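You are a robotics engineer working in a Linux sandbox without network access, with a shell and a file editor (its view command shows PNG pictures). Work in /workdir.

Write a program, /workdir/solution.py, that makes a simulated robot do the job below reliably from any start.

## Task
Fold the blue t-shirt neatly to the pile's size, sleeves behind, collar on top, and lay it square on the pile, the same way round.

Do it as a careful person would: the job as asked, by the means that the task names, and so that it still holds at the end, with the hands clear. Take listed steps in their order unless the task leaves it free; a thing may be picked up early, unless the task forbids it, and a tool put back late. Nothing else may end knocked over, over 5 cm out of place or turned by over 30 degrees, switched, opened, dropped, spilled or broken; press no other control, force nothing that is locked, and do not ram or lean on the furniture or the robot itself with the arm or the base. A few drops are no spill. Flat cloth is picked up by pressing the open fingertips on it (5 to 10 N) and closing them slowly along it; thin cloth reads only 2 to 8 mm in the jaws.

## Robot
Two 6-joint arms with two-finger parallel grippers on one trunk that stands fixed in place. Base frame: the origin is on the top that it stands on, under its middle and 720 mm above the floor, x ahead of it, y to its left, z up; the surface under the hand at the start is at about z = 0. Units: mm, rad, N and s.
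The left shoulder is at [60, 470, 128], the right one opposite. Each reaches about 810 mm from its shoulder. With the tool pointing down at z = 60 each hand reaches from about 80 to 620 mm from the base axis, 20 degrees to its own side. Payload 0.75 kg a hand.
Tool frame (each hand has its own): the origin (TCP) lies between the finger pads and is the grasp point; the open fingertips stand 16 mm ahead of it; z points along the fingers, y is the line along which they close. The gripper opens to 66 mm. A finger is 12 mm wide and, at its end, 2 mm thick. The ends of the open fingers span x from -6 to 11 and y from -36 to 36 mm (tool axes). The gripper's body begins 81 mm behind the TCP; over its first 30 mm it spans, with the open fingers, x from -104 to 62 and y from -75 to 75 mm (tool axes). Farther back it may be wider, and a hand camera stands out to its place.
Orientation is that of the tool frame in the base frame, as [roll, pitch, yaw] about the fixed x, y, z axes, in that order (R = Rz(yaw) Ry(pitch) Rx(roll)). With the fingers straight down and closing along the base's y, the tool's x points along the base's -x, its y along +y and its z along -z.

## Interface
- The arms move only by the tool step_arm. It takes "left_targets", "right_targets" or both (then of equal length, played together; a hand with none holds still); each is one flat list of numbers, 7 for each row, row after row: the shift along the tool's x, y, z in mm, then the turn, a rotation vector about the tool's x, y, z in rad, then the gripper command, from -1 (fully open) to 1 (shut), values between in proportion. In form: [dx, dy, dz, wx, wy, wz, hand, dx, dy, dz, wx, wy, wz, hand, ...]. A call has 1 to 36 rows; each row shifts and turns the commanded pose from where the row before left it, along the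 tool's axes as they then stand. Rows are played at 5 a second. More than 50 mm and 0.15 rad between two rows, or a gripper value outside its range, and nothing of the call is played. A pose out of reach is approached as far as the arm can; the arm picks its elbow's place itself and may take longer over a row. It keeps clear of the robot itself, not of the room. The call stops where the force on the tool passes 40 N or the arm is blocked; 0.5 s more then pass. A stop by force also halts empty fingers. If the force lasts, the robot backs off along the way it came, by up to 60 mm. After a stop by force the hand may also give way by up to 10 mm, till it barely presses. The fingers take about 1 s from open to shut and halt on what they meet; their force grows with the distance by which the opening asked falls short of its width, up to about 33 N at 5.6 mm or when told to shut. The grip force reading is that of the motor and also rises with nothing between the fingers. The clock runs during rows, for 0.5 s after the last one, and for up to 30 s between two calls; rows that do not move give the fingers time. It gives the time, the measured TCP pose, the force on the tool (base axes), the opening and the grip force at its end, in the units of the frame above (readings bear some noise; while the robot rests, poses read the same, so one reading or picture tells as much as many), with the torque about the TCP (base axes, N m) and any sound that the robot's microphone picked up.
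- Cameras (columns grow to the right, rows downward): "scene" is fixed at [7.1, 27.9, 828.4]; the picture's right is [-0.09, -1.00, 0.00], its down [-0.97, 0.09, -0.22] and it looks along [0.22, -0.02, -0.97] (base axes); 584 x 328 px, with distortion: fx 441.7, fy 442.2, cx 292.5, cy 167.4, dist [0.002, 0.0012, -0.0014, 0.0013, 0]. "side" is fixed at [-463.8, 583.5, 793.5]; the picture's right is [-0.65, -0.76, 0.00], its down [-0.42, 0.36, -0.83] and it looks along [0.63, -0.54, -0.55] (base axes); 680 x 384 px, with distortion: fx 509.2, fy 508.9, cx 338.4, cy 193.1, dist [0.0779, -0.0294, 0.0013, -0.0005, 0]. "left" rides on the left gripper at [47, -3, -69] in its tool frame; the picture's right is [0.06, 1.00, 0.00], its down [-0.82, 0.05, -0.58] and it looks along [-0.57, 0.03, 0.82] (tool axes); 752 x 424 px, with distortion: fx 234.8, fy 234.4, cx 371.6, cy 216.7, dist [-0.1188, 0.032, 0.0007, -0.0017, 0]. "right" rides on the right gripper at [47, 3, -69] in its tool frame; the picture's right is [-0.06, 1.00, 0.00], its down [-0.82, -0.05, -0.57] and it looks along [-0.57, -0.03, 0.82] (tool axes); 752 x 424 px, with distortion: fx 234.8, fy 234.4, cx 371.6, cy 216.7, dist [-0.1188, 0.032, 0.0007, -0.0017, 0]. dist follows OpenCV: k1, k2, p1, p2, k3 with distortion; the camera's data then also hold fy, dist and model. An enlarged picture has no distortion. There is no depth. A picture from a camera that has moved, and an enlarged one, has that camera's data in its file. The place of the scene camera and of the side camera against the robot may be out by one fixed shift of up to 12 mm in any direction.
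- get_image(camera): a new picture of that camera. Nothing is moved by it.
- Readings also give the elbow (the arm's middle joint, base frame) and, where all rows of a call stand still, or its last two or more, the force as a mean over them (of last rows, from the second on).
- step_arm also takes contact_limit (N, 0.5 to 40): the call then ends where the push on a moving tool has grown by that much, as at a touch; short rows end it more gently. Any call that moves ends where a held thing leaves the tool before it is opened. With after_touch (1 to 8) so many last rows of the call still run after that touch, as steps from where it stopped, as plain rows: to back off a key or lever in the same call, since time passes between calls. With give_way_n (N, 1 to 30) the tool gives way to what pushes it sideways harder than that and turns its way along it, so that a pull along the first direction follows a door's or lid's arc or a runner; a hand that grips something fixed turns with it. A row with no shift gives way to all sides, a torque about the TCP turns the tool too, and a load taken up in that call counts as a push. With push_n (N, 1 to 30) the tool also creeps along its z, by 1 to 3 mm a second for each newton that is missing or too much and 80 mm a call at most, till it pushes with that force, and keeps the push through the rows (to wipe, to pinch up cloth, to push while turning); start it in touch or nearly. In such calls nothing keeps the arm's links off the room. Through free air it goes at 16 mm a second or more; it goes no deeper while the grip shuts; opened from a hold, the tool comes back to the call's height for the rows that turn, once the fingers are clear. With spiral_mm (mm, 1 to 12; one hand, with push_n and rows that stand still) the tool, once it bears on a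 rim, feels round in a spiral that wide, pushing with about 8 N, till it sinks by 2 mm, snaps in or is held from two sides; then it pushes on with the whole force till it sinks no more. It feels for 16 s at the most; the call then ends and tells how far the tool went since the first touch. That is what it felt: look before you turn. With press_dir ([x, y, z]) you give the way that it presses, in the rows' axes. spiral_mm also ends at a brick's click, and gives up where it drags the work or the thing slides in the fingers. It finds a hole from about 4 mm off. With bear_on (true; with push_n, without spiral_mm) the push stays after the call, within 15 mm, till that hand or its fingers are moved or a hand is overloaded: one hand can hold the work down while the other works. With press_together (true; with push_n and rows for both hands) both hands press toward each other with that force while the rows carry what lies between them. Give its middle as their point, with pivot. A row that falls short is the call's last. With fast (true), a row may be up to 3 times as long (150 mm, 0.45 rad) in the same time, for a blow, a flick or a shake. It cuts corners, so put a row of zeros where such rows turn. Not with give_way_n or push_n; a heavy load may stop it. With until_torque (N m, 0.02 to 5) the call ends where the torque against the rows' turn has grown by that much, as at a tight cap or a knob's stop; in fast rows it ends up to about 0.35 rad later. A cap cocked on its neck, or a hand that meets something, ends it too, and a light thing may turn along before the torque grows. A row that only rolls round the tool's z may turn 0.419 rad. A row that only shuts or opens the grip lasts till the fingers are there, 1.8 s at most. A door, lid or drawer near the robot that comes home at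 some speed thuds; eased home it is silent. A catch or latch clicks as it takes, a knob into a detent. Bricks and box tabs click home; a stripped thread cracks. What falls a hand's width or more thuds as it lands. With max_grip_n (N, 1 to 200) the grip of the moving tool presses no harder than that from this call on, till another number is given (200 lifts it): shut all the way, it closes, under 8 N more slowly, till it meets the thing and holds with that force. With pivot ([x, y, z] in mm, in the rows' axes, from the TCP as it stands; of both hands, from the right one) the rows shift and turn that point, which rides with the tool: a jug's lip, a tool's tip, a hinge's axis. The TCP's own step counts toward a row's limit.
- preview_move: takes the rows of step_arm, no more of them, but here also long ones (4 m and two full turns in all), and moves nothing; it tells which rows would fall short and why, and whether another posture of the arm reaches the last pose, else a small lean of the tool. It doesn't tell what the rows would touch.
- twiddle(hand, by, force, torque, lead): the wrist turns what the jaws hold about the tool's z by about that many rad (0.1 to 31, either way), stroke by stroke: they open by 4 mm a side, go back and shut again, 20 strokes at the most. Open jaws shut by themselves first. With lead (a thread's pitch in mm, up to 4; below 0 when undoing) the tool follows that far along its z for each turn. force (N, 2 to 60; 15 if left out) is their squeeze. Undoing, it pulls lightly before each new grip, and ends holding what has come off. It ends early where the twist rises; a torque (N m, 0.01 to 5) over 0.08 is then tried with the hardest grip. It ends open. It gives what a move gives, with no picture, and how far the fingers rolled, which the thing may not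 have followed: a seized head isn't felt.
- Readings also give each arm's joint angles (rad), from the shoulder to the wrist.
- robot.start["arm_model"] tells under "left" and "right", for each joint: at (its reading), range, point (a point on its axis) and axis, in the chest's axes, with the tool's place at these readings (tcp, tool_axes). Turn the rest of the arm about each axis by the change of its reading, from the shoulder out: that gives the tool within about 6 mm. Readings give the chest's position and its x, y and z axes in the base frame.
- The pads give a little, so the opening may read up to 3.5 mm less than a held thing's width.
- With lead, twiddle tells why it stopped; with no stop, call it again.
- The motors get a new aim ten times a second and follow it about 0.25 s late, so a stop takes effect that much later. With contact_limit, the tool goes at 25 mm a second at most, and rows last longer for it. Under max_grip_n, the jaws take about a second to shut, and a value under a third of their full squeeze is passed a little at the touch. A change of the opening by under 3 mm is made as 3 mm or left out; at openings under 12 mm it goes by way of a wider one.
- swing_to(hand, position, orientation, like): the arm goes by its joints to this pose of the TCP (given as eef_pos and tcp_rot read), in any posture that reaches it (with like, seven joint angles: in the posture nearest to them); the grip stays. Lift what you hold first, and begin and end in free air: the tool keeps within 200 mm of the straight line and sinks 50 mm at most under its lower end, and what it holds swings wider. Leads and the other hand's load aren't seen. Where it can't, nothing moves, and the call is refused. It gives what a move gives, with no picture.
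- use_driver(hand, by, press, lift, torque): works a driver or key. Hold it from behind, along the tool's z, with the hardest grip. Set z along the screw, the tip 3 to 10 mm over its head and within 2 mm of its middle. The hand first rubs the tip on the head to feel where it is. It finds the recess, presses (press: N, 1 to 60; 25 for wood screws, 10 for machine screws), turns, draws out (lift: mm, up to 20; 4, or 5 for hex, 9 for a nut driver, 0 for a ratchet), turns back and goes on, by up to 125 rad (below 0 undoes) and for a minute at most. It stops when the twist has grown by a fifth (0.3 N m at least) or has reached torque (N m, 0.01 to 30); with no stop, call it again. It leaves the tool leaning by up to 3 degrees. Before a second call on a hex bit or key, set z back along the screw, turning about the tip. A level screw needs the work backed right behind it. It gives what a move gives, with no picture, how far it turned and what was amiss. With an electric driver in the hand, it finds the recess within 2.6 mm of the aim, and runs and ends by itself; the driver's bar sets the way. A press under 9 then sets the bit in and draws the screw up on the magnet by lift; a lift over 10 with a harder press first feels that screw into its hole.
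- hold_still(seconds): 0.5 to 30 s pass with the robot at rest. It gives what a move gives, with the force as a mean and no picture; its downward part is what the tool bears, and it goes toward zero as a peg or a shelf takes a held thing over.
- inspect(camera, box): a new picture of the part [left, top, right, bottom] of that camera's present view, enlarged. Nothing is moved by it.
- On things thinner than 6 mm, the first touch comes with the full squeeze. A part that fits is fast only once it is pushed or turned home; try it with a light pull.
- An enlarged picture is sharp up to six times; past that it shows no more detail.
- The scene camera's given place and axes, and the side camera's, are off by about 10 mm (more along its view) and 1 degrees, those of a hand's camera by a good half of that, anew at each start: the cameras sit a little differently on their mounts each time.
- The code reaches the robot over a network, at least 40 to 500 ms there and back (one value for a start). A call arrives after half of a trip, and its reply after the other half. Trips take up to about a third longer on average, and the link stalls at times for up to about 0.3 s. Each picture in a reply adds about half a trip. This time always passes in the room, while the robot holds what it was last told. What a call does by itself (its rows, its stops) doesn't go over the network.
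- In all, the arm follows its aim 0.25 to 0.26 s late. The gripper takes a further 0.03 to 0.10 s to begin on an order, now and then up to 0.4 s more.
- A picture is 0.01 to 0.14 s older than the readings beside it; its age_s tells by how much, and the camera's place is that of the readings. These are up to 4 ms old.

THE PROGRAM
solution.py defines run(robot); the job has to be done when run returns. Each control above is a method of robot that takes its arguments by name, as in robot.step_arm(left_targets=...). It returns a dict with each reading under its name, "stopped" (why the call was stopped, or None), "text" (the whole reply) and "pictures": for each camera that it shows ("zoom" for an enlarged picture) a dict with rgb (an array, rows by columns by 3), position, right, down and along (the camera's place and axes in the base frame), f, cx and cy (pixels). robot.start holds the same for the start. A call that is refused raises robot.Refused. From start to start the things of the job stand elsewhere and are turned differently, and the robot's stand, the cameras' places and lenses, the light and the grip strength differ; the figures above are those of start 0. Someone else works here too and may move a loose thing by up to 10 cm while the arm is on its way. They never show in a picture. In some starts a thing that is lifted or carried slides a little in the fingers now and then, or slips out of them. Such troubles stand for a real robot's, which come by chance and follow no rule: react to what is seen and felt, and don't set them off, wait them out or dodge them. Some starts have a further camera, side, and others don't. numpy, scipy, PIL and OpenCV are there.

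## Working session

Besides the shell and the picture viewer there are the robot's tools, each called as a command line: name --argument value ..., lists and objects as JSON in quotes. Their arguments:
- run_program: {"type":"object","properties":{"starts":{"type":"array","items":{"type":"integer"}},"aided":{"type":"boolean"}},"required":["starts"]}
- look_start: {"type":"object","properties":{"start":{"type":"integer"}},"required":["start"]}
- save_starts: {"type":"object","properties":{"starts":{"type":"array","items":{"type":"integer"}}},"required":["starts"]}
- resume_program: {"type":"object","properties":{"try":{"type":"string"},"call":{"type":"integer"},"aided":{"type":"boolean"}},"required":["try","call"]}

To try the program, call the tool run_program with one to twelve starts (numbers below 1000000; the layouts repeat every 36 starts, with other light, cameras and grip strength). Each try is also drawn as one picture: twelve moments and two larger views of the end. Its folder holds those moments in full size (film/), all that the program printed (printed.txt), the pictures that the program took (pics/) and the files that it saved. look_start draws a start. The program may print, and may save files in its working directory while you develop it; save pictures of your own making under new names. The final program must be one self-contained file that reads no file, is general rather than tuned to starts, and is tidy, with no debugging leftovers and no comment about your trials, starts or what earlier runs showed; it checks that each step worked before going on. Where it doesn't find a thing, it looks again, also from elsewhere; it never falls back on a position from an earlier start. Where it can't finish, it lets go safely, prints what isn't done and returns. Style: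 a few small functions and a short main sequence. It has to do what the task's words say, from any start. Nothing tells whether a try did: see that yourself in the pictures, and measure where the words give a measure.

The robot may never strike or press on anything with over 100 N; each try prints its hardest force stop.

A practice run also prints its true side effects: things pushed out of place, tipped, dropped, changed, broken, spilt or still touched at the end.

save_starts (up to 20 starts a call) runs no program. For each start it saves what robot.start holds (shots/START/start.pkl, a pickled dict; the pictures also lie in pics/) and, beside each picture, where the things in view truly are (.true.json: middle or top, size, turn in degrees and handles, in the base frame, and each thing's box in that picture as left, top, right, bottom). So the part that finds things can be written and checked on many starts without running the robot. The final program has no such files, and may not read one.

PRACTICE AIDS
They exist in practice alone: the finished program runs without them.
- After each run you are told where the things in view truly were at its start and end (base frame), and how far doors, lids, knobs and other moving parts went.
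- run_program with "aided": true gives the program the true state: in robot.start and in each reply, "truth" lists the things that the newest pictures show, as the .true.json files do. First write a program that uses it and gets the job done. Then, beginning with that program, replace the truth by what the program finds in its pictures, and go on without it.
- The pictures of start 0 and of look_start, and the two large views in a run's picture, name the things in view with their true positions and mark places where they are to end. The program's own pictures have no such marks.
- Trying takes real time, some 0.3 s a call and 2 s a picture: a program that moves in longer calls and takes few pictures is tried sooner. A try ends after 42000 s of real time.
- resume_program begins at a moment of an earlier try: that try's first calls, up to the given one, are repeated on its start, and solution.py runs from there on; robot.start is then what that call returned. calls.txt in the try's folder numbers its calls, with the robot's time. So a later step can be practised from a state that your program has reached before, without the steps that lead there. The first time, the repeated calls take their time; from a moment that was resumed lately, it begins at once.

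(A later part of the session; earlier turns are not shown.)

View /workdir/view/a.png

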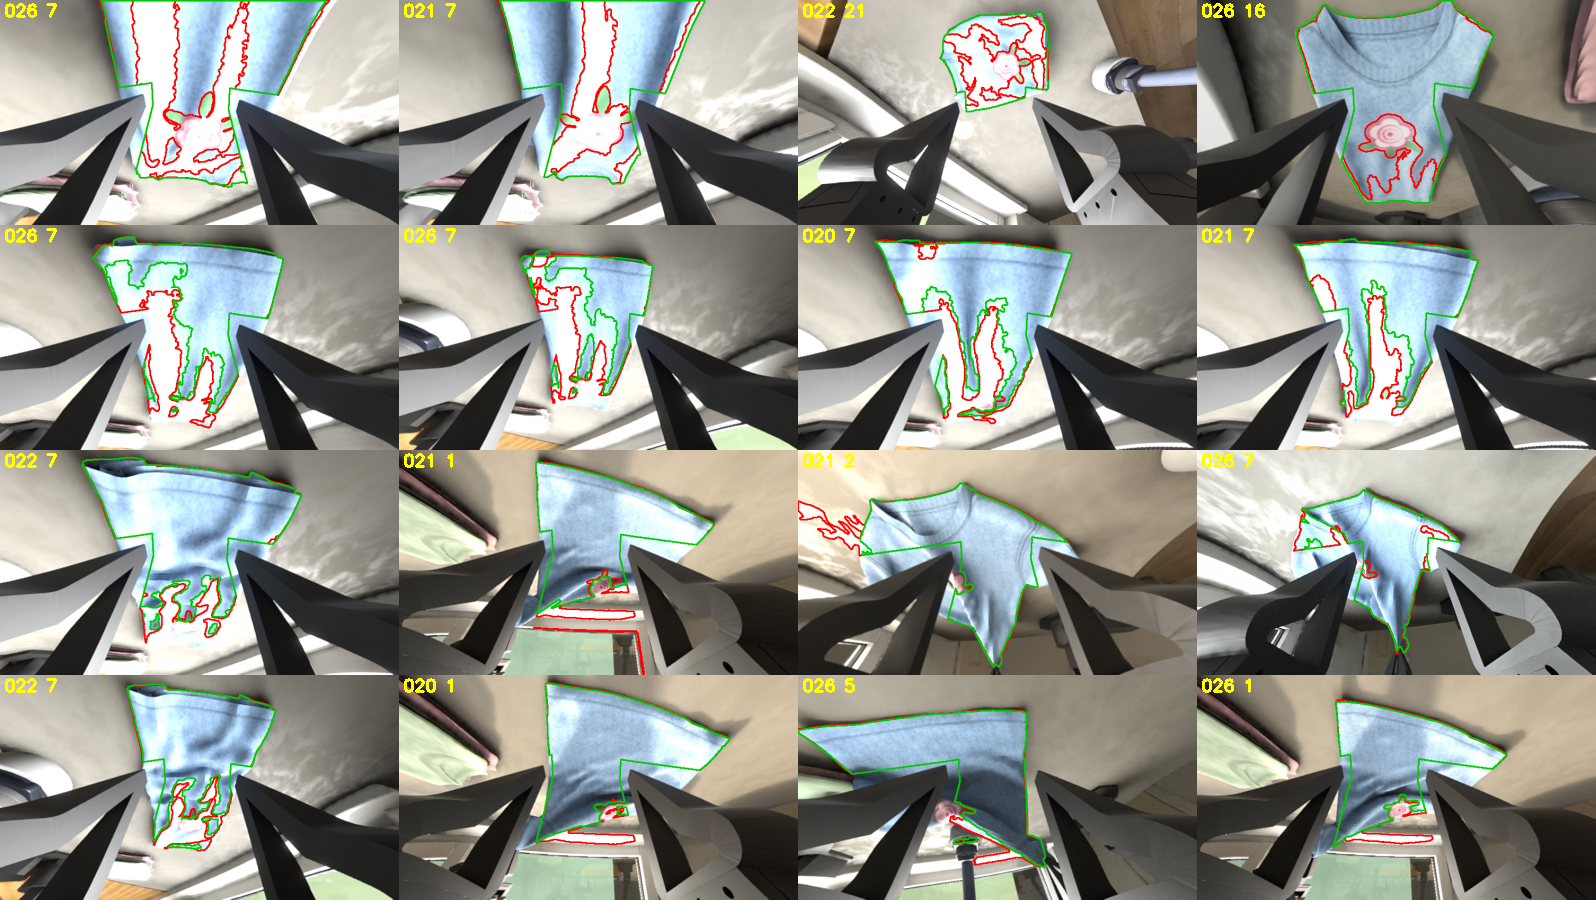

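```bash
cd /workdir/dev; wc -l core.py; cat core.py
```

```text
739 core.py
"""Fold the crumpled blue t-shirt and lay it on the pile.

The shirt is lifted by its cuffs and spread, taken again at the hem and at a shoulder, laid down
to and fro so that both sides and sleeves fold behind, picked up across its middle and laid doubled
on the pile. Lengths are in mm and angles in rad, in the base frame unless a Frame is named.
"""
from collections import namedtuple
from contextlib import suppress

import cv2
import numpy as np
from scipy.ndimage import binary_dilation, binary_erosion, binary_fill_holes
from scipy.spatial.transform import Rotation

HANDS = ("left", "right")
SIDE = {"left": 1, "right": -1}
ARM_ROOT = {hand: np.array([60.0, 470 * SIDE[hand], 128]) for hand in HANDS}
REACH = 778
OPEN, SHUT, KEEP = 66, 0, np.nan

# The spread shirt: u across from its middle, v from the collar down to the hem.
HALF_SHIRT = [(0, 8), (30, 6), (53, 0), (140, 43), (247, 100), (199, 180), (157, 171), (157, 422)]
SHIRT = HALF_SHIRT + [(-u, v) for u, v in HALF_SHIRT[::-1]]
FOLDED_LENGTH = 222
HALF, LEAN, MORE, JAWS, WIDER = 60, 0.58, 0.2, 62, 3

# The crumpled shirt from above: u runs from the cuff at one end to the cuff at the other.
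HEAP = [(238, 22), (208, 51), (195, 46), (148, 56), (112, 73), (85, 61), (61, 70), (38, 52), (37, 13),
        (25, 5), (5, 4), (-6, -18), (8, -29), (11, -38), (-7, -83), (17, -107), (44, -97), (61, -103),
        (133, -69), (161, -84), (189, -60), (196, -46), (249, -22)]

# A place to pinch: its point on an outline, the way that the hand faces there, the hand's lean and opening,
# the part of the outline (middle, half size) by which it is found, and how far (mm, rad) it may be from a guess.
Grip = namedtuple("Grip", "name outline point facing lean jaws spot size doubt z")
CUFFS = (Grip("the first cuff", HEAP, (8, -14), (1, 0), 0.3, 50, (8, -14), (90, 100), (110, 0.15), 18),
         Grip("the second cuff", HEAP, (230, -10), (-1, 0), 0.3, 44, (230, -10), (90, 100), (110, 0.15), 8))
HEM = Grip("the hem", SHIRT, (97, 401), (0, -1), 0.25, 60, (130, 415), (85, 60), (75, 0.6), 5)
SHOULDER = Grip("the shoulder", SHIRT, (97, 36), (0, 1), 0.2, 46, (80, 15), (100, 60), (36, 0.2), 6)

# The rim of the pile's top (u, v from its middle toward the collar, z); its print is a hole in the outline.
HALF_RIM = [(0, 95, 30), (19, 96, 31), (37, 100, 32), (52, 104, 31), (64, 94, 33), (79, 89, 33), (90, 82, 33),
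            (89, 44, 37), (87, 0, 39), (85, -55, 38), (83, -92, 36), (77, -104, 33), (54, -108, 33), (0, -112, 32)]
RIM = np.array(HALF_RIM + [(-u, v, z) for u, v, z in HALF_RIM[-2::-1]], float)
HALF_PILE = [corner[:2] for corner in HALF_RIM] + [(0, -69), (21, -60), (30, -39), (21, -18), (0, -9)]
PILE = HALF_PILE + [(-u, v) for u, v in HALF_PILE[::-1]]
RIM_LEVEL, PILE_TOP = 35, 42

# Views of the pile for the hand beside it and for the other: distance, slant outward and sideways, turn of the hand.
NEAR_VIEWS = [(340, 0, 0, 0), (200, 0, 0.2, -1.8), (200, -0.15, 0, 0), (200, 0, -0.25, 1.8), (340, 0, -0.2, 1.8)]
FAR_VIEWS = [(340, 0.65, -0.3, -1.8), (340, 0.9, 0, 0), (200, 0.9, -0.3, 0), (200, 0.65, 0, 1.5), (340, 0.6, 0, 1.8)]

# By how much each joint and two tilts of the tool are usually misread.
USUAL_OFFSETS = np.radians([0.9, 0.25, 0.3, 2.3, 2.3, 2.5, 0.5, 0.5])


class Trouble(Exception):
    """A step has not worked and the job cannot go on."""


# ---------------------------------------------------------------- geometry

def unit(angle):
    return np.array([np.cos(angle), np.sin(angle)])


def heading(vector):
    return np.arctan2(vector[1], vector[0])


def left_of(vector):
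    return np.array([-vector[1], vector[0]])


def wrap(angle, around=0.0, period=2 * np.pi):
    return around + (angle - around + period / 2) % period - period / 2


class Frame:
    """Axes on the table with v along angle; u lies to its right, or to its left if flip is -1."""

    def __init__(self, origin, angle, flip=1):
        self.origin, self.angle, self.flip = np.array(origin, float), angle, flip
        self.v = unit(angle)
        self.u = -flip * left_of(self.v)

    def at(self, points):
        return self.origin + np.asarray(points, float) @ [self.u, self.v]

    def inside(self, xy):
        return (np.asarray(xy) - self.origin) @ np.transpose([self.u, self.v])

    def pinned(self, point, xy, turn=0.0):
        """This frame turned and shifted so that its own point comes to lie at xy."""
        angle = self.angle + turn
        return Frame(xy - Frame((0, 0), angle, self.flip).at(point), angle, self.flip)


# ---------------------------------------------------------------- arms

def aim(xy=(KEEP, KEEP), z=KEEP, yaw=KEEP, lean=(KEEP, KEEP), jaws=KEEP):
    """A goal for one hand. It faces along yaw, closes across that, and its fingers tilt toward lean."""
    return np.array([*xy, z, yaw, *lean, jaws], float)


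def tilt(lean):
    return Rotation.from_rotvec(np.asarray(lean) @ [[0, -1, 0], [1, 0, 0]])


def orientation(lean, yaw):
    return tilt(lean) * Rotation.from_euler("yz", [np.pi, yaw])


def posture(hand, wrists):
    """For each place of the wrist: the upper arm's angle from upright and the forearm's direction."""
    arm = wrists - ARM_ROOT[hand]
    length, level = np.linalg.norm(arm, axis=1), np.linalg.norm(arm[:, :2], axis=1)
    slope, bend = np.arctan2(level, arm[:, 2]), np.arccos(np.minimum(length / 606, 1))
    return slope - bend, np.c_[arm[:, :2] * (np.sin(slope + bend) / level)[:, None], np.cos(slope + bend)]


def joints(hand, position, rotation):
    """Points and axes of the arm's six joints at a tool pose, and of two tilts of the tool itself."""
    root, (tool_x, tool_y, fingers) = ARM_ROOT[hand], rotation.apply(np.eye(3))
    wrist, tips = position - 200 * fingers, position + 16 * fingers
    forearm = posture(hand, wrist[None])[1][0]
    across = (*left_of(unit(heading(wrist - root))), 0)
    axes = np.array([(0, 0, 1), across, across, forearm, np.cross(forearm, fingers), fingers, tool_x, tool_y])
    points = np.array([root, root, wrist - 300 * forearm, wrist, wrist, wrist, tips, tips])
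    return points, axes / np.linalg.norm(axes, axis=1)[:, None]


def joint_angles(hand, position, rotation):
    """The angles of the joints that carry weight, in the order of joints()."""
    fingers = rotation.apply([0, 0, 1])
    wrist = position - 200 * fingers
    (upper_arm,), (forearm,) = posture(hand, wrist[None])
    elbow, pitch = np.arccos(forearm[2]) - upper_arm, np.arccos(forearm @ fingers)
    return np.array([heading(wrist - ARM_ROOT[hand]), upper_arm, elbow, 0, pitch, 0, 0, 0])


def trailing(angles):
    """How far each joint trails its command, going back and going forth; the shoulder's way back is against the load."""
    reach = np.sin(angles[1]) + np.sin(angles[1] + angles[2])
    return np.radians([[-0.1, -0.1 - 0.42 * reach ** 2, -0.7, 0, -0.4, 0, 0, 0], [0.1, 0.5, 0.3, 0, 0.2, 0, 0, 0]])


def displaced(hand, pose, offsets):
    """The tool pose that results when the joints are turned by small offsets."""
    (position, rotation), (points, axes) = pose, joints(hand, *pose)
    turns = axes * offsets[:, None]
    return position + np.cross(turns, position - points).sum(0), Rotation.from_rotvec(turns.sum(0)) * rotation


def from_pole(points):
    """The distance from the axis of the camera pole, which leans back between the arms."""
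    return np.hypot(points[..., 0] + np.interp(points[..., 2], [55, 425], [0, 117]), points[..., 1])


def strain(hand, goal, leans):
    """How far each lean is from what the arm can do at a goal without meeting its own stand."""
    root, out = ARM_ROOT[hand], goal[:2] - ARM_ROOT[hand][:2]
    wrist, body, bulge = (goal[:3] + tilt(leans).apply((*ahead * unit(goal[3]), up))
                          for ahead, up in ((0, 200), (24, 69), (37, 56)))
    (upper_arm, forearm), fingers = posture(hand, wrist), (goal[:3] - wrist) / 200
    most_lean = np.interp(np.linalg.norm(out), [120, 160, 205, 260], [0.05, 0.42, 0.7, 2])
    excess = [np.linalg.norm(wrist - root, axis=1) - 596, 300 * (upper_arm - 1.39),
              200 * (np.cos(2.08) - (forearm * fingers).sum(1)), 200 * (leans @ unit(heading(out)) - most_lean),
              175 - np.linalg.norm(bulge - (*root[:2], 61), axis=1), 124 - from_pole(body),
              86 - from_pole(wrist - forearm * np.arange(0, 200, 40)[:, None, None]).min(0)]
    return np.maximum(excess, 0).sum(0)


def nearest_lean(hand, goal):
    """The goal's lean, or the nearest one that the arm can take; the fingers go level only if they must."""
    lean = goal[4:6]
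    if strain(hand, goal, lean[None])[0] > 0:
        for spacing in (0.1, 0.01):
            leans = lean + spacing * np.mgrid[-16:17, -16:17].reshape(2, -1).T
            change, flat = np.linalg.norm(leans - goal[4:6], axis=1), np.linalg.norm(leans, axis=1) - 1.3
            lean = leans[np.argmin(strain(hand, goal, leans) + change + 4 * np.maximum(flat, 0))]
    return lean


def into_reach(hand, xy):
    """The least shift that brings a place within the hand's reach."""
    back = ARM_ROOT[hand][:2] - xy
    return back * max(0, 1 - REACH / np.linalg.norm(back))


def tool_pose(hand, goal):
    return goal[:3], orientation(nearest_lean(hand, goal), goal[3])


def levelled(hand, goal):
    """The goal turned so that the hand faces the way it has to lean, which keeps both fingertips level."""
    lean = nearest_lean(hand, goal)
    return aim(goal[:2], goal[2], heading(lean), lean, goal[6])


class Arms:
    """Moves the hands through goals. The readings and the commands sent differ from the truth by the joints' offsets."""

    def __init__(self, robot):
        self.robot, self.readings = robot, robot.start
        self.goal, self.sent, self.angles, self.lead = {}, {}, {}, {}
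        self.offsets, self.mounts = {hand: np.zeros(8) for hand in HANDS}, {hand: [] for hand in HANDS}
        for hand in HANDS:
            self.take_measured(hand, self.opening(hand))

    def read_pose(self, hand):
        return np.array(self.readings[hand + "_eef_pos"]), Rotation.from_euler("xyz", self.readings[hand + "_tcp_rot"])

    def pose(self, hand):
        return displaced(hand, self.read_pose(hand), self.offsets[hand])

    def opening(self, hand):
        return self.readings[hand + "_gripper_width"]

    def holds(self, hand):
        return 1 < self.opening(hand) < 15

    def take_measured(self, hand, jaws):
        self.sent[hand], (position, rotation) = self.read_pose(hand), self.pose(hand)
        self.angles[hand], self.lead[hand] = joint_angles(hand, position, rotation), np.zeros(8)
        fingers = rotation.apply([0, 0, 1])
        lean = unit(heading(fingers)) * np.arccos(np.clip(-fingers[2], -1, 1))
        yaw = heading((tilt(lean).inv() * rotation).apply([-1, 0, 0]))
        self.goal[hand] = aim(position[:2], position[2], wrap(yaw, heading(position - ARM_ROOT[hand])), lean, jaws)

    def command(self, hand, goal):
        """The pose to send for a goal: it allows for the offsets and leads each joint the way that it moves."""
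        pose = tool_pose(hand, goal)
        angles = joint_angles(hand, *pose)
        self.lead[hand] = np.clip(self.lead[hand] + 4 * wrap(angles - self.angles[hand]), *trailing(angles))
        self.angles[hand] = angles
        return displaced(hand, pose, self.lead[hand] - self.offsets[hand])

    def true_up(self, hand):
        """Make the next move good what the hand has sagged; in height alone if the cloth may be pulling at it."""
        position, rotation = displaced(hand, self.read_pose(hand), self.lead[hand])
        if self.goal[hand][6] == SHUT:
            position[:2], rotation = self.sent[hand][0][:2], self.sent[hand][1]
        self.sent[hand] = position, rotation

    def plan(self, leg, hands, step):
        """Rows that lead the hands to the goals of one leg, each with the pose where it ends."""
        start = dict(self.goal)
        for hand in set(hands) & set(leg):
            goal = self.goal[hand] = np.where(np.isnan(leg[hand]), start[hand], leg[hand])
            goal[:2] += into_reach(hand, goal[:2])
            goal[3] = wrap(goal[3], heading(goal[:2] - ARM_ROOT[hand][:2]))
        ways = {hand: self.goal[hand] - start[hand] for hand in hands}
        count = max(max(np.linalg.norm(way[:3]) / leg.get("step", step), np.linalg.norm(way[3:6]) / 0.13)
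                    for way in ways.values())
        for share in np.linspace(0, 1, max(int(np.ceil(count)), leg.get("rows", 1)) + 1)[1:]:
            poses = {hand: self.command(hand, start[hand] + ways[hand] * share) for hand in hands}
            steps = {hand: (poses[hand][0] - self.sent[hand][0], (self.sent[hand][1].inv() * poses[hand][1]).as_rotvec())
                     for hand in hands}
            parts = 1 + int(max(max(np.linalg.norm(shift) / 49.5, np.linalg.norm(turn) / 0.149)
                                for shift, turn in steps.values()))
            for _ in range(parts):
                row = {}
                for hand, (shift, turn) in steps.items():
                    position, rotation = self.sent[hand]
                    row[hand] = [*rotation.inv().apply(shift / parts), *turn / parts,
                                 np.clip(1 - self.goal[hand][6] / 33, -1, 1)]
                    self.sent[hand] = position + shift / parts, rotation * Rotation.from_rotvec(turn / parts)
                yield row, dict(self.sent)

    def move(self, *legs, step=45, **options):
        """Play legs like {hand: aim(...)}; a leg may also name its "step" in mm or its least number of "rows"."""
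        hands = [hand for hand in HANDS if any(hand in leg for leg in legs)]
        rows = [row for leg in legs for row in self.plan(leg, hands, step)]
        for first in range(0, len(rows), 36):
            batch = rows[first:first + 36]
            targets = {hand + "_targets": [float(x) for row, _ in batch for x in row[hand]] for hand in hands}
            self.readings = self.robot.step_arm(**targets, **options)
            short = max(np.linalg.norm(self.read_pose(hand)[0] - batch[-1][1][hand][0]) for hand in hands) > 55
            if self.readings["stopped"] or short:
                for hand in hands:
                    self.take_measured(hand, self.goal[hand][6])
                raise Trouble(self.readings["stopped"] or "an arm fell short of its goal")
        for hand in hands:
            self.true_up(hand)

    def set_jaws(self, openings, **options):
        """Move the fingers in a row of their own, which lasts till they are there."""
        self.move({hand: aim() for hand in openings}, {hand: aim(jaws=jaws) for hand, jaws in openings.items()}, **options)

    def rise(self, hands, z):
        low = [hand for hand in hands if self.goal[hand][2] < z]
        if low:
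            self.move({hand: aim(z=z) for hand in low})

    def park(self, hands=HANDS):
        self.rise(hands, 170)
        self.move({hand: aim((215, 370 * SIDE[hand]), 320, -SIDE[hand] * np.pi / 2, (0, -0.22 * SIDE[hand]), OPEN)
< truncated lines 300-455 >
...) / np.abs(weights).sum()
        _, score, _, at = cv2.minMaxLoc(scores)
        if score > best[1]:
            best = tried.pinned(spot, tried.at(spot + (np.array(at) - len(scores) // 2) * cell)), score
    return best


def edge(view, start, way, reach=150):
    """The distance from start along way at which the colour ends."""
    distances = np.arange(0.0, reach)
    band = start + distances[:, None, None] * way + np.arange(-12, 13, 3)[:, None] * left_of(way)
    return distances[np.argmax(np.cumsum(view(band).mean(1)))]


def home_in(arms, hand, grip, frame):
    """Bring a hand down over a grip, fitting its outline anew on the way; gives the goal for the pinch."""
    arms.rise([hand], 150)
    for z, doubt in ((150, grip.doubt), (105, (26, 0.15)), (62, (12, 0))):
        facing = frame.at(grip.facing) - frame.origin
        arms.move({hand: aim(frame.at(grip.point), z, heading(facing), facing * grip.lean, OPEN)})
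        frame, score = fit(View(arms, hand, blue, grip.z), grip.outline, frame, grip.spot, grip.size, *doubt)
        if score < 0.4:
            raise Trouble(grip.name + " was not found")
    return aim(frame.at(grip.point), 45, heading(facing), facing * grip.lean, grip.jaws)


def look_down(arms, hand, point, along, colour, z, height):
    """The view of a point on the level z from a hand that faces along or against the given way."""
    facing = unit(wrap(heading(along), heading(point - ARM_ROOT[hand][:2]), np.pi))
    arms.rise([hand], z + 75)
    arms.move({hand: aim(point + (32 - 0.21 * height) * facing, max(z + height, arms.goal[hand][2]),
                         heading(facing), (0, 0), OPEN)}, {hand: aim(z=z + height)})
    return View(arms, hand, colour, z)


def middle_across(arms, hand, point, along, height=60):
    """The middle of the folded shirt beside point, its width there and the view."""
    view = look_down(arms, hand, point, along, blue, 8, height)
    left, right = (edge(view, point, side * left_of(along)) for side in (1, -1))
    return point + left_of(along) * (left - right) / 2, left + right, view


def find_end(arms, hand, tip, out):
    """The middle of the folded shirt's end that points along out, and its width there."""
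    for height in (140, 75):
        middle, width, view = middle_across(arms, hand, tip - 35 * out, out, height)
        tip = middle + out * (edge(view, middle - 30 * out, out) - 30)
    return tip, width


def find_heap(arms):
    for name in ("scene", *HANDS):
        heap, score = fit(View(arms, name, blue, 12), HEAP, Frame((100, 0), np.pi / 2), (120, -15), (190, 150), 300, np.pi, 4)
        if score > 0.5:
            return heap
    raise Trouble("the crumpled shirt was not found")


def fit_pile(view, frame, reach, span):
    return fit(view, PILE, frame, (0, 0), (170, 190), reach, span, 4)


def look_at_pile(arms, hand, pile, distance, outward, sideways, turn):
    out = unit(heading(pile.origin - ARM_ROOT[hand][:2]))
    yaw = heading(out) + turn * SIDE[hand]
    lean = outward * out + sideways * SIDE[hand] * left_of(out) - 0.19 * unit(yaw)
    tcp = (*pile.origin, RIM_LEVEL) - orientation(lean, yaw).apply((47 - 0.19 * distance, 0, 0.98 * distance - 69))
    arms.move({hand: aim(tcp[:2], tcp[2], yaw, lean, OPEN)})
    return View(arms, hand, pale, RIM_LEVEL)


def near_and_far(pile):
    return HANDS if pile.origin[1] > 0 else HANDS[::-1]


def rim_equations(view, seen, pile):
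    """What each clear bit of the rim tells: its factors for the arm's offsets and the pile's x, y and turn, and its gap."""
    bits = [(a + (b - a) * share, left_of(unit(heading(b - a)))) for a, b in zip(RIM, RIM[1:])
            for share in np.linspace(0, 1, 2 * int(np.linalg.norm(b - a) / 12) + 1)[1::2]]
    (rim, outward), steps = map(np.array, zip(*bits)), np.arange(-12, 12.1, 0.5)
    sums = np.cumsum(view(seen.at(rim[:, None, :2] + outward[:, None] * (steps[:, None] - 0.25))), 1)
    found = np.c_[seen.at(rim[:, :2] + outward * steps[sums.argmax(1), None]), [view.z] * len(rim)]
    rim, outward, rays = np.c_[pile.at(rim[:, :2]), rim[:, 2]], outward @ [pile.u, pile.v], found - view.camera["position"]
    normals = np.c_[outward, -(rays[:, :2] * outward).sum(1) / rays[:, 2]]
    shifts = [np.cross(axis, found - point) for point, axis in zip(*joints(view.name, *view.read_pose))]
    shifts += [(-1, 0, 0), (0, -1, 0), np.cross(rim - (*pile.origin, 0), (0, 0, 1)), rim - found]
    clear = (sums.max(1) - np.maximum(sums[:, -1], 0) > 6) & (normals[:, 2] > 0)
    return np.transpose([(normals * shift).sum(1) for shift in shifts])[clear]


def adjust(arms, pile, fits):
    """Alter the joints' offsets and the pile's place so that the fits of all views agree, outliers apart."""
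    rows = []
    for view, seen in fits:
        own = rim_equations(view, seen, pile)
        rows.append(np.c_[own[:, :8] * (view.name == "left"), own[:, :8] * (view.name == "right"), own[:, 8:]])
    factors, gaps = np.vstack(rows)[:, :-1], np.vstack(rows)[:, -1]
    stiffness = np.diag((4 / np.r_[USUAL_OFFSETS, USUAL_OFFSETS, 100, 100, 1]) ** 2)
    pull, weights = stiffness @ np.r_[arms.offsets["left"], arms.offsets["right"], 0, 0, 0], 1
    for _ in range(10):
        change = np.linalg.solve(factors.T * weights @ factors + stiffness, factors.T * weights @ gaps - pull)
        weights = 1 / (1 + ((gaps - factors @ change) / 2.5) ** 2)
    arms.offsets = {"left": arms.offsets["left"] + change[:8], "right": arms.offsets["right"] + change[8:16]}
    return Frame(pile.origin + change[16:18], pile.angle + change[18])


def reconcile(arms, views, pile):
    """The pile's place by all views, which also settle which end is the collar."""
    pile = max(pile, Frame(pile.origin, pile.angle + np.pi), key=lambda end: sum(fit_pile(v, end, 90, 0.25)[1] for v in views))
    for doubt in ((90, 0.25), (30, 0.1), (8, 0)):
        fits = [(view, *fit_pile(view, pile, *doubt)) for view in views]
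        pile = adjust(arms, pile, [(view, seen) for view, seen, score in fits if score > 0.2])
        for view in views:
            view.place_camera(arms)
    return pile


def survey(arms, pile):
    """Look at the pile from many postures of both arms; this gives its place and the offsets of their joints."""
    views = []
    for hand, plan in zip(near_and_far(pile), (NEAR_VIEWS, FAR_VIEWS)):
        views += [look_at_pile(arms, hand, pile, *how) for how in plan]
        arms.park([hand])
    return reconcile(arms, views, pile)


def pile_guesses(arms):
    """Likely places of the pile as the parked hands and the scene camera see them, the best first."""
    fits = [fit_pile(View(arms, name, pale, RIM_LEVEL), Frame((200, 230 * side), 0), 140, np.pi)
            for hand, side in SIDE.items() for name in (hand, "scene")]
    return [frame for frame, _ in sorted(fits, key=lambda found: -found[1])]


def find_pile(arms):
    for guess in pile_guesses(arms):
        hand = near_and_far(guess)[0]
        pile, score = fit_pile(look_at_pile(arms, hand, guess, *NEAR_VIEWS[0]), guess, 120, np.pi)
        if score > 0.33:
            return survey(arms, pile)
        arms.park([hand])
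    raise Trouble("the pile was not found")


def check_pile(arms, pile):
    """The pile's place, found anew if it has been moved."""
    hand = near_and_far(pile)[0]
    seen, score = fit_pile(look_at_pile(arms, hand, pile, *NEAR_VIEWS[0]), pile, 120, 0.5)
    arms.park([hand])
    stayed = score > 0.25 and np.abs(pile.inside(seen.at(RIM[:, :2])) - RIM[:, :2]).max() < 13
    return pile if stayed else find_pile(arms)


# ---------------------------------------------------------------- folding

def take(arms, frame, thickness=1, **grips):
    goals = {hand: home_in(arms, hand, grip, frame) for hand, grip in grips.items()}
    arms.pinch(goals, " and ".join(grip.name for grip in grips.values()), thickness)


def spread(arms, way):
    """Let the shirt hang by its cuffs and lay it face up with the hem toward x * way; the left hand lets go."""
    x, y, early, last = (330, 68, (-48, -44), 175) if way > 0 else (160, 130, (40, 10), 140)

    def hold(back, half, z, lean, **pace):
        return dict({hand: aim((x - way * back, y + side * half), z, -side * np.pi / 2, (0, -side * lean))
                     for hand, side in SIDE.items()}, **pace)
    arms.carry(dict({hand: aim(z=100) for hand in HANDS}, step=30), hold(way * (x - 270), 160, 280, 0.5),
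               hold(way * (x - 270), 215, 420, 0.6))
    arms.carry(hold(early[0], 220, 415, 0.6), hold(early[1], 228, 365, 0.5, step=25), hold(0, 228, 320, 0.4, step=15))
    left_x = max(190, x - 225 * way)
    arms.carry(hold(90, 228, 260, 0.4),
               dict(left=aim((left_x, y + 228), last, lean=(0, -0.3)), right=aim((max(135, x - 225 * way), y - 228), last)),
               dict(left=aim((left_x, y + 210), 150 if way > 0 else 70)))
    arms.let_go(["left"])
    arms.move(dict(left=aim((280, y + 170), 300, jaws=OPEN)))
    return Frame((0, 0), np.pi / 2 * (1 - way), way).pinned(HEM.point, (315, -42) if way > 0 else (162, 56))


def lay_collar(arms, way):
    """Hang the shirt by cuff and hem and lay its collar part flat; the right hand lets go."""
    y, cuff = (-200, (180, 120)) if way > 0 else (0, (160, 105))

    def spot(ahead, left):
        return 282 + way * ahead, y + left
    arms.carry(dict(left=aim(z=100), right=aim(z=200), step=30),
               dict(left=aim((270 + 40 * way, y + 170), 400, -np.pi / 2 * (1 + way / 2), (0, -0.3)),
                    right=aim((270 - 40 * way, y - 70), 300, np.pi / 2 * (1 + way / 2), (0, 0.2))),
               dict(left=aim(spot(-70, 215), 530, -np.pi / 2, (0, 0)), right=aim(spot(-70, -90), 430, np.pi / 2 * (1 + way), (0, 0))),
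               dict(left=aim(spot(-165, 198), 480), right=aim(spot(-160, -120), 405), step=25))
    arms.carry(dict(left=aim(spot(-140, 216), 365), right=aim(spot(-130, -100), 290)),
               dict(left=aim(spot(-20, 360), 150), right=aim(spot(*cuff), 70)), step=35)
    arms.let_go(["right"])
    return Frame((0, 0), np.pi / 2 + 0.3 * way, way).pinned(SHOULDER.point, spot(80, 44))


def free_place(pile, way):
    """Where the long folded strip can lie clear of the pile, in reach of both hands."""
    angle, middle, shift = (1.47, (287, -50), (0, -1)) if way > 0 else (2.1, (290, 55), (0.3, 1))
    rim = pile.at(square(1, 0.2).reshape(-1, 2) * (95, 112))
    for distance in range(0, 200, 5):
        strip = Frame((0, 0), angle, way).pinned((0, 211), middle + distance * np.array(shift))
        if (np.abs(strip.inside(rim) - (0, 211)) > (139, 223)).any(1).all():
            return strip
    raise Trouble("there is no room beside the pile")


def fold_sides(arms, strip):
    """Hang the shirt by one side and lay it down to and fro, so that both sides come to lie under it."""
    def hold(u, z, lean=0.0, **pace):
        """The wider pinch at the hem has used up more cloth, so that hand keeps nearer to where the cloth lands."""
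        places = {"right": (u, SHOULDER.point[1] - 3, z), "left": (u - 14 * lean, HEM.point[1] + 3, z - 10 + 20 * lean)}
        return dict({hand: aim(strip.at(place[:2]), place[2], heading(-strip.v * SIDE[hand]),
                               -strip.v * SIDE[hand] * 0.15 - strip.u * lean) for hand, place in places.items()}, **pace)
    y = arms.goal["left"][1]
    arms.carry(dict(left=aim(z=200), right=aim(z=100), step=30),
               dict(left=aim((280, y - 12), 390, -np.pi / 2, (0, -0.2)), right=aim((280, y - 382), 390, np.pi / 2, (0, 0.2))),
               hold(119, 370))
    arms.carry(hold(119, 370, rows=3), hold(15, 305), step=30)
    arms.carry(hold(-85, 230), hold(-117, 199), step=30)
    arms.carry(hold(-97, 189), hold(-39, 161, 0.1), hold(15, 109, 0.3), hold(44, 79, 0.5), step=25)
    arms.carry(hold(77, 52, 0.5), hold(93, 26, 0.5, step=12), step=25)
    arms.let_go(HANDS, away=strip.u * 12)


def measure_strip(arms, strip):
    """The strip's frame with its origin where it is to be doubled."""
    collar, collar_width = find_end(arms, "right", strip.at((0, 4)), -strip.v)
    arms.park(["right"])
    hem, hem_width = find_end(arms, "left", strip.at((0, 422)), strip.v)
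    along = unit(heading(hem - collar))
    middle, width, _ = middle_across(arms, "left", collar + along * (FOLDED_LENGTH - 6), along)
    arms.park(["left"])
    print("strip", collar, hem, middle, collar_width, width, hem_width)
    return Frame(middle, heading(-along))


def astride(frame, v, z, way, lean, half=HALF, **pace):
    """Goals for both hands, facing each other across the v axis of frame and shifted together into reach.
    The near hand leans less than the far one, unless it has to make room for it."""
    places = {hand: frame.at((half * way * side, v)) for hand, side in SIDE.items()}
    shift = sum(into_reach(hand, place) for hand, place in places.items())
    (near, far), inward = HANDS[::int(way)], frame.u
    far_goal = aim(places[far] + shift, z, heading(inward), inward * (lean + 0.16))
    near_lean = max(lean - 0.16, 1.15 - nearest_lean(far, far_goal) @ inward)
    return dict({near: aim(places[near] + shift, z, heading(-inward), -inward * near_lean), far: far_goal}, **pace)


def lay_on_pile(arms, fold, pile):
    """Lift the strip across its middle, so that it hangs doubled, and lay it down from the collar on."""
    way = -np.sign(pile.v[0])
    arms.move(astride(fold, 0, 200, way, LEAN), astride(fold, 0, 80, way, LEAN))
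    arms.pinch({hand: np.r_[goal[:6], JAWS] for hand, goal in astride(fold, 0, 45, way, LEAN).items()}, "the strip", 3.9, 9, 0)
    high, start = PILE_TOP + FOLDED_LENGTH + 25, pile.at((0, 158))
    lifted = fold.at((0, 110 if way < 0 else 0))
    turn = wrap(pile.angle - fold.angle)
    arms.carry(astride(fold, 10, 90, way, LEAN, step=25),
               *[astride(Frame(lifted + (start - lifted) * share, fold.angle + turn * share), 0, high, way,
                         LEAN + MORE * share, HALF + WIDER * share) for share in np.linspace(0, 1, 5)], step=30)
    arms.carry_exactly(*[astride(pile, v, PILE_TOP + z, way, LEAN + MORE, HALF + WIDER, rows=3)
                         for v, z in ((154, 222), (139, 209), (78, 177), (-21, 86), (-77, 40), (-96, 27))], step=25)
    arms.let_go(HANDS, away=-pile.v * 15)


def fold_shirt(arms):
    arms.park()
    pile = find_pile(arms)
    heap = find_heap(arms)
    way = -np.sign(heap.u[1])
    take(arms, heap, left=CUFFS[int(way < 0)], right=CUFFS[int(way > 0)])
    take(arms, spread(arms, way), thickness=2.65, left=HEM)
    take(arms, lay_collar(arms, way), right=SHOULDER)
    strip = free_place(pile, way)
    fold_sides(arms, strip)
    fold = measure_strip(arms, strip)
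    lay_on_pile(arms, fold, check_pile(arms, pile))


def run(robot):
    arms = Arms(robot)
    try:
        fold_shirt(arms)
    except (Trouble, robot.Refused) as trouble:
        print("Not done:", trouble)
        with suppress(Trouble, robot.Refused):
            arms.put_down()
    with suppress(Trouble, robot.Refused):
        arms.park()
```

```bash
cd /workdir; ls dev | tr '\n' ' '; ls
```

```text
c1.py c2.py c3.py c4.py c5.py core.py core_v1.py core_v2.py core_v3.py core_v4.py dry.sh e10.py e11.py e12.py e2.py e3.py e4.py e5.py e6.py e7.py e8.py e9.py endv.py er.py exa.py exb.py f1.py fake.py first.py fl.py fr.py fr2.py g1.py g2.py g3.py g4.py g5.py geo.py ghost.py grips.py gv.py gw.py h1.py h2.py hv.py k1.py k10.py k2.py k3.py k4.py k5.py k6.py k7.py k8.py k9.py kin.py lay.py ld.py leans.py lib0.py lib1.py m1.py m2.py mk.py mounts.pkl o1.py o2.py o3.py of.py off.py oldblue.py p1.py pm.py probe.py probe2.py pt.py q1.py q10.py q2.py q3.py q4.py q5.py q6.py q7.py q8.py q9.py r1.py real.py ref.pkl see.py seg.py sheet.py show.py sl.py spy.py stv.py sw.py t1.py t2.py t3.py t4.py t5.py tops.py tp.py NOTES.md
dev
pics
runs
shots
solution.py
start0
view
```

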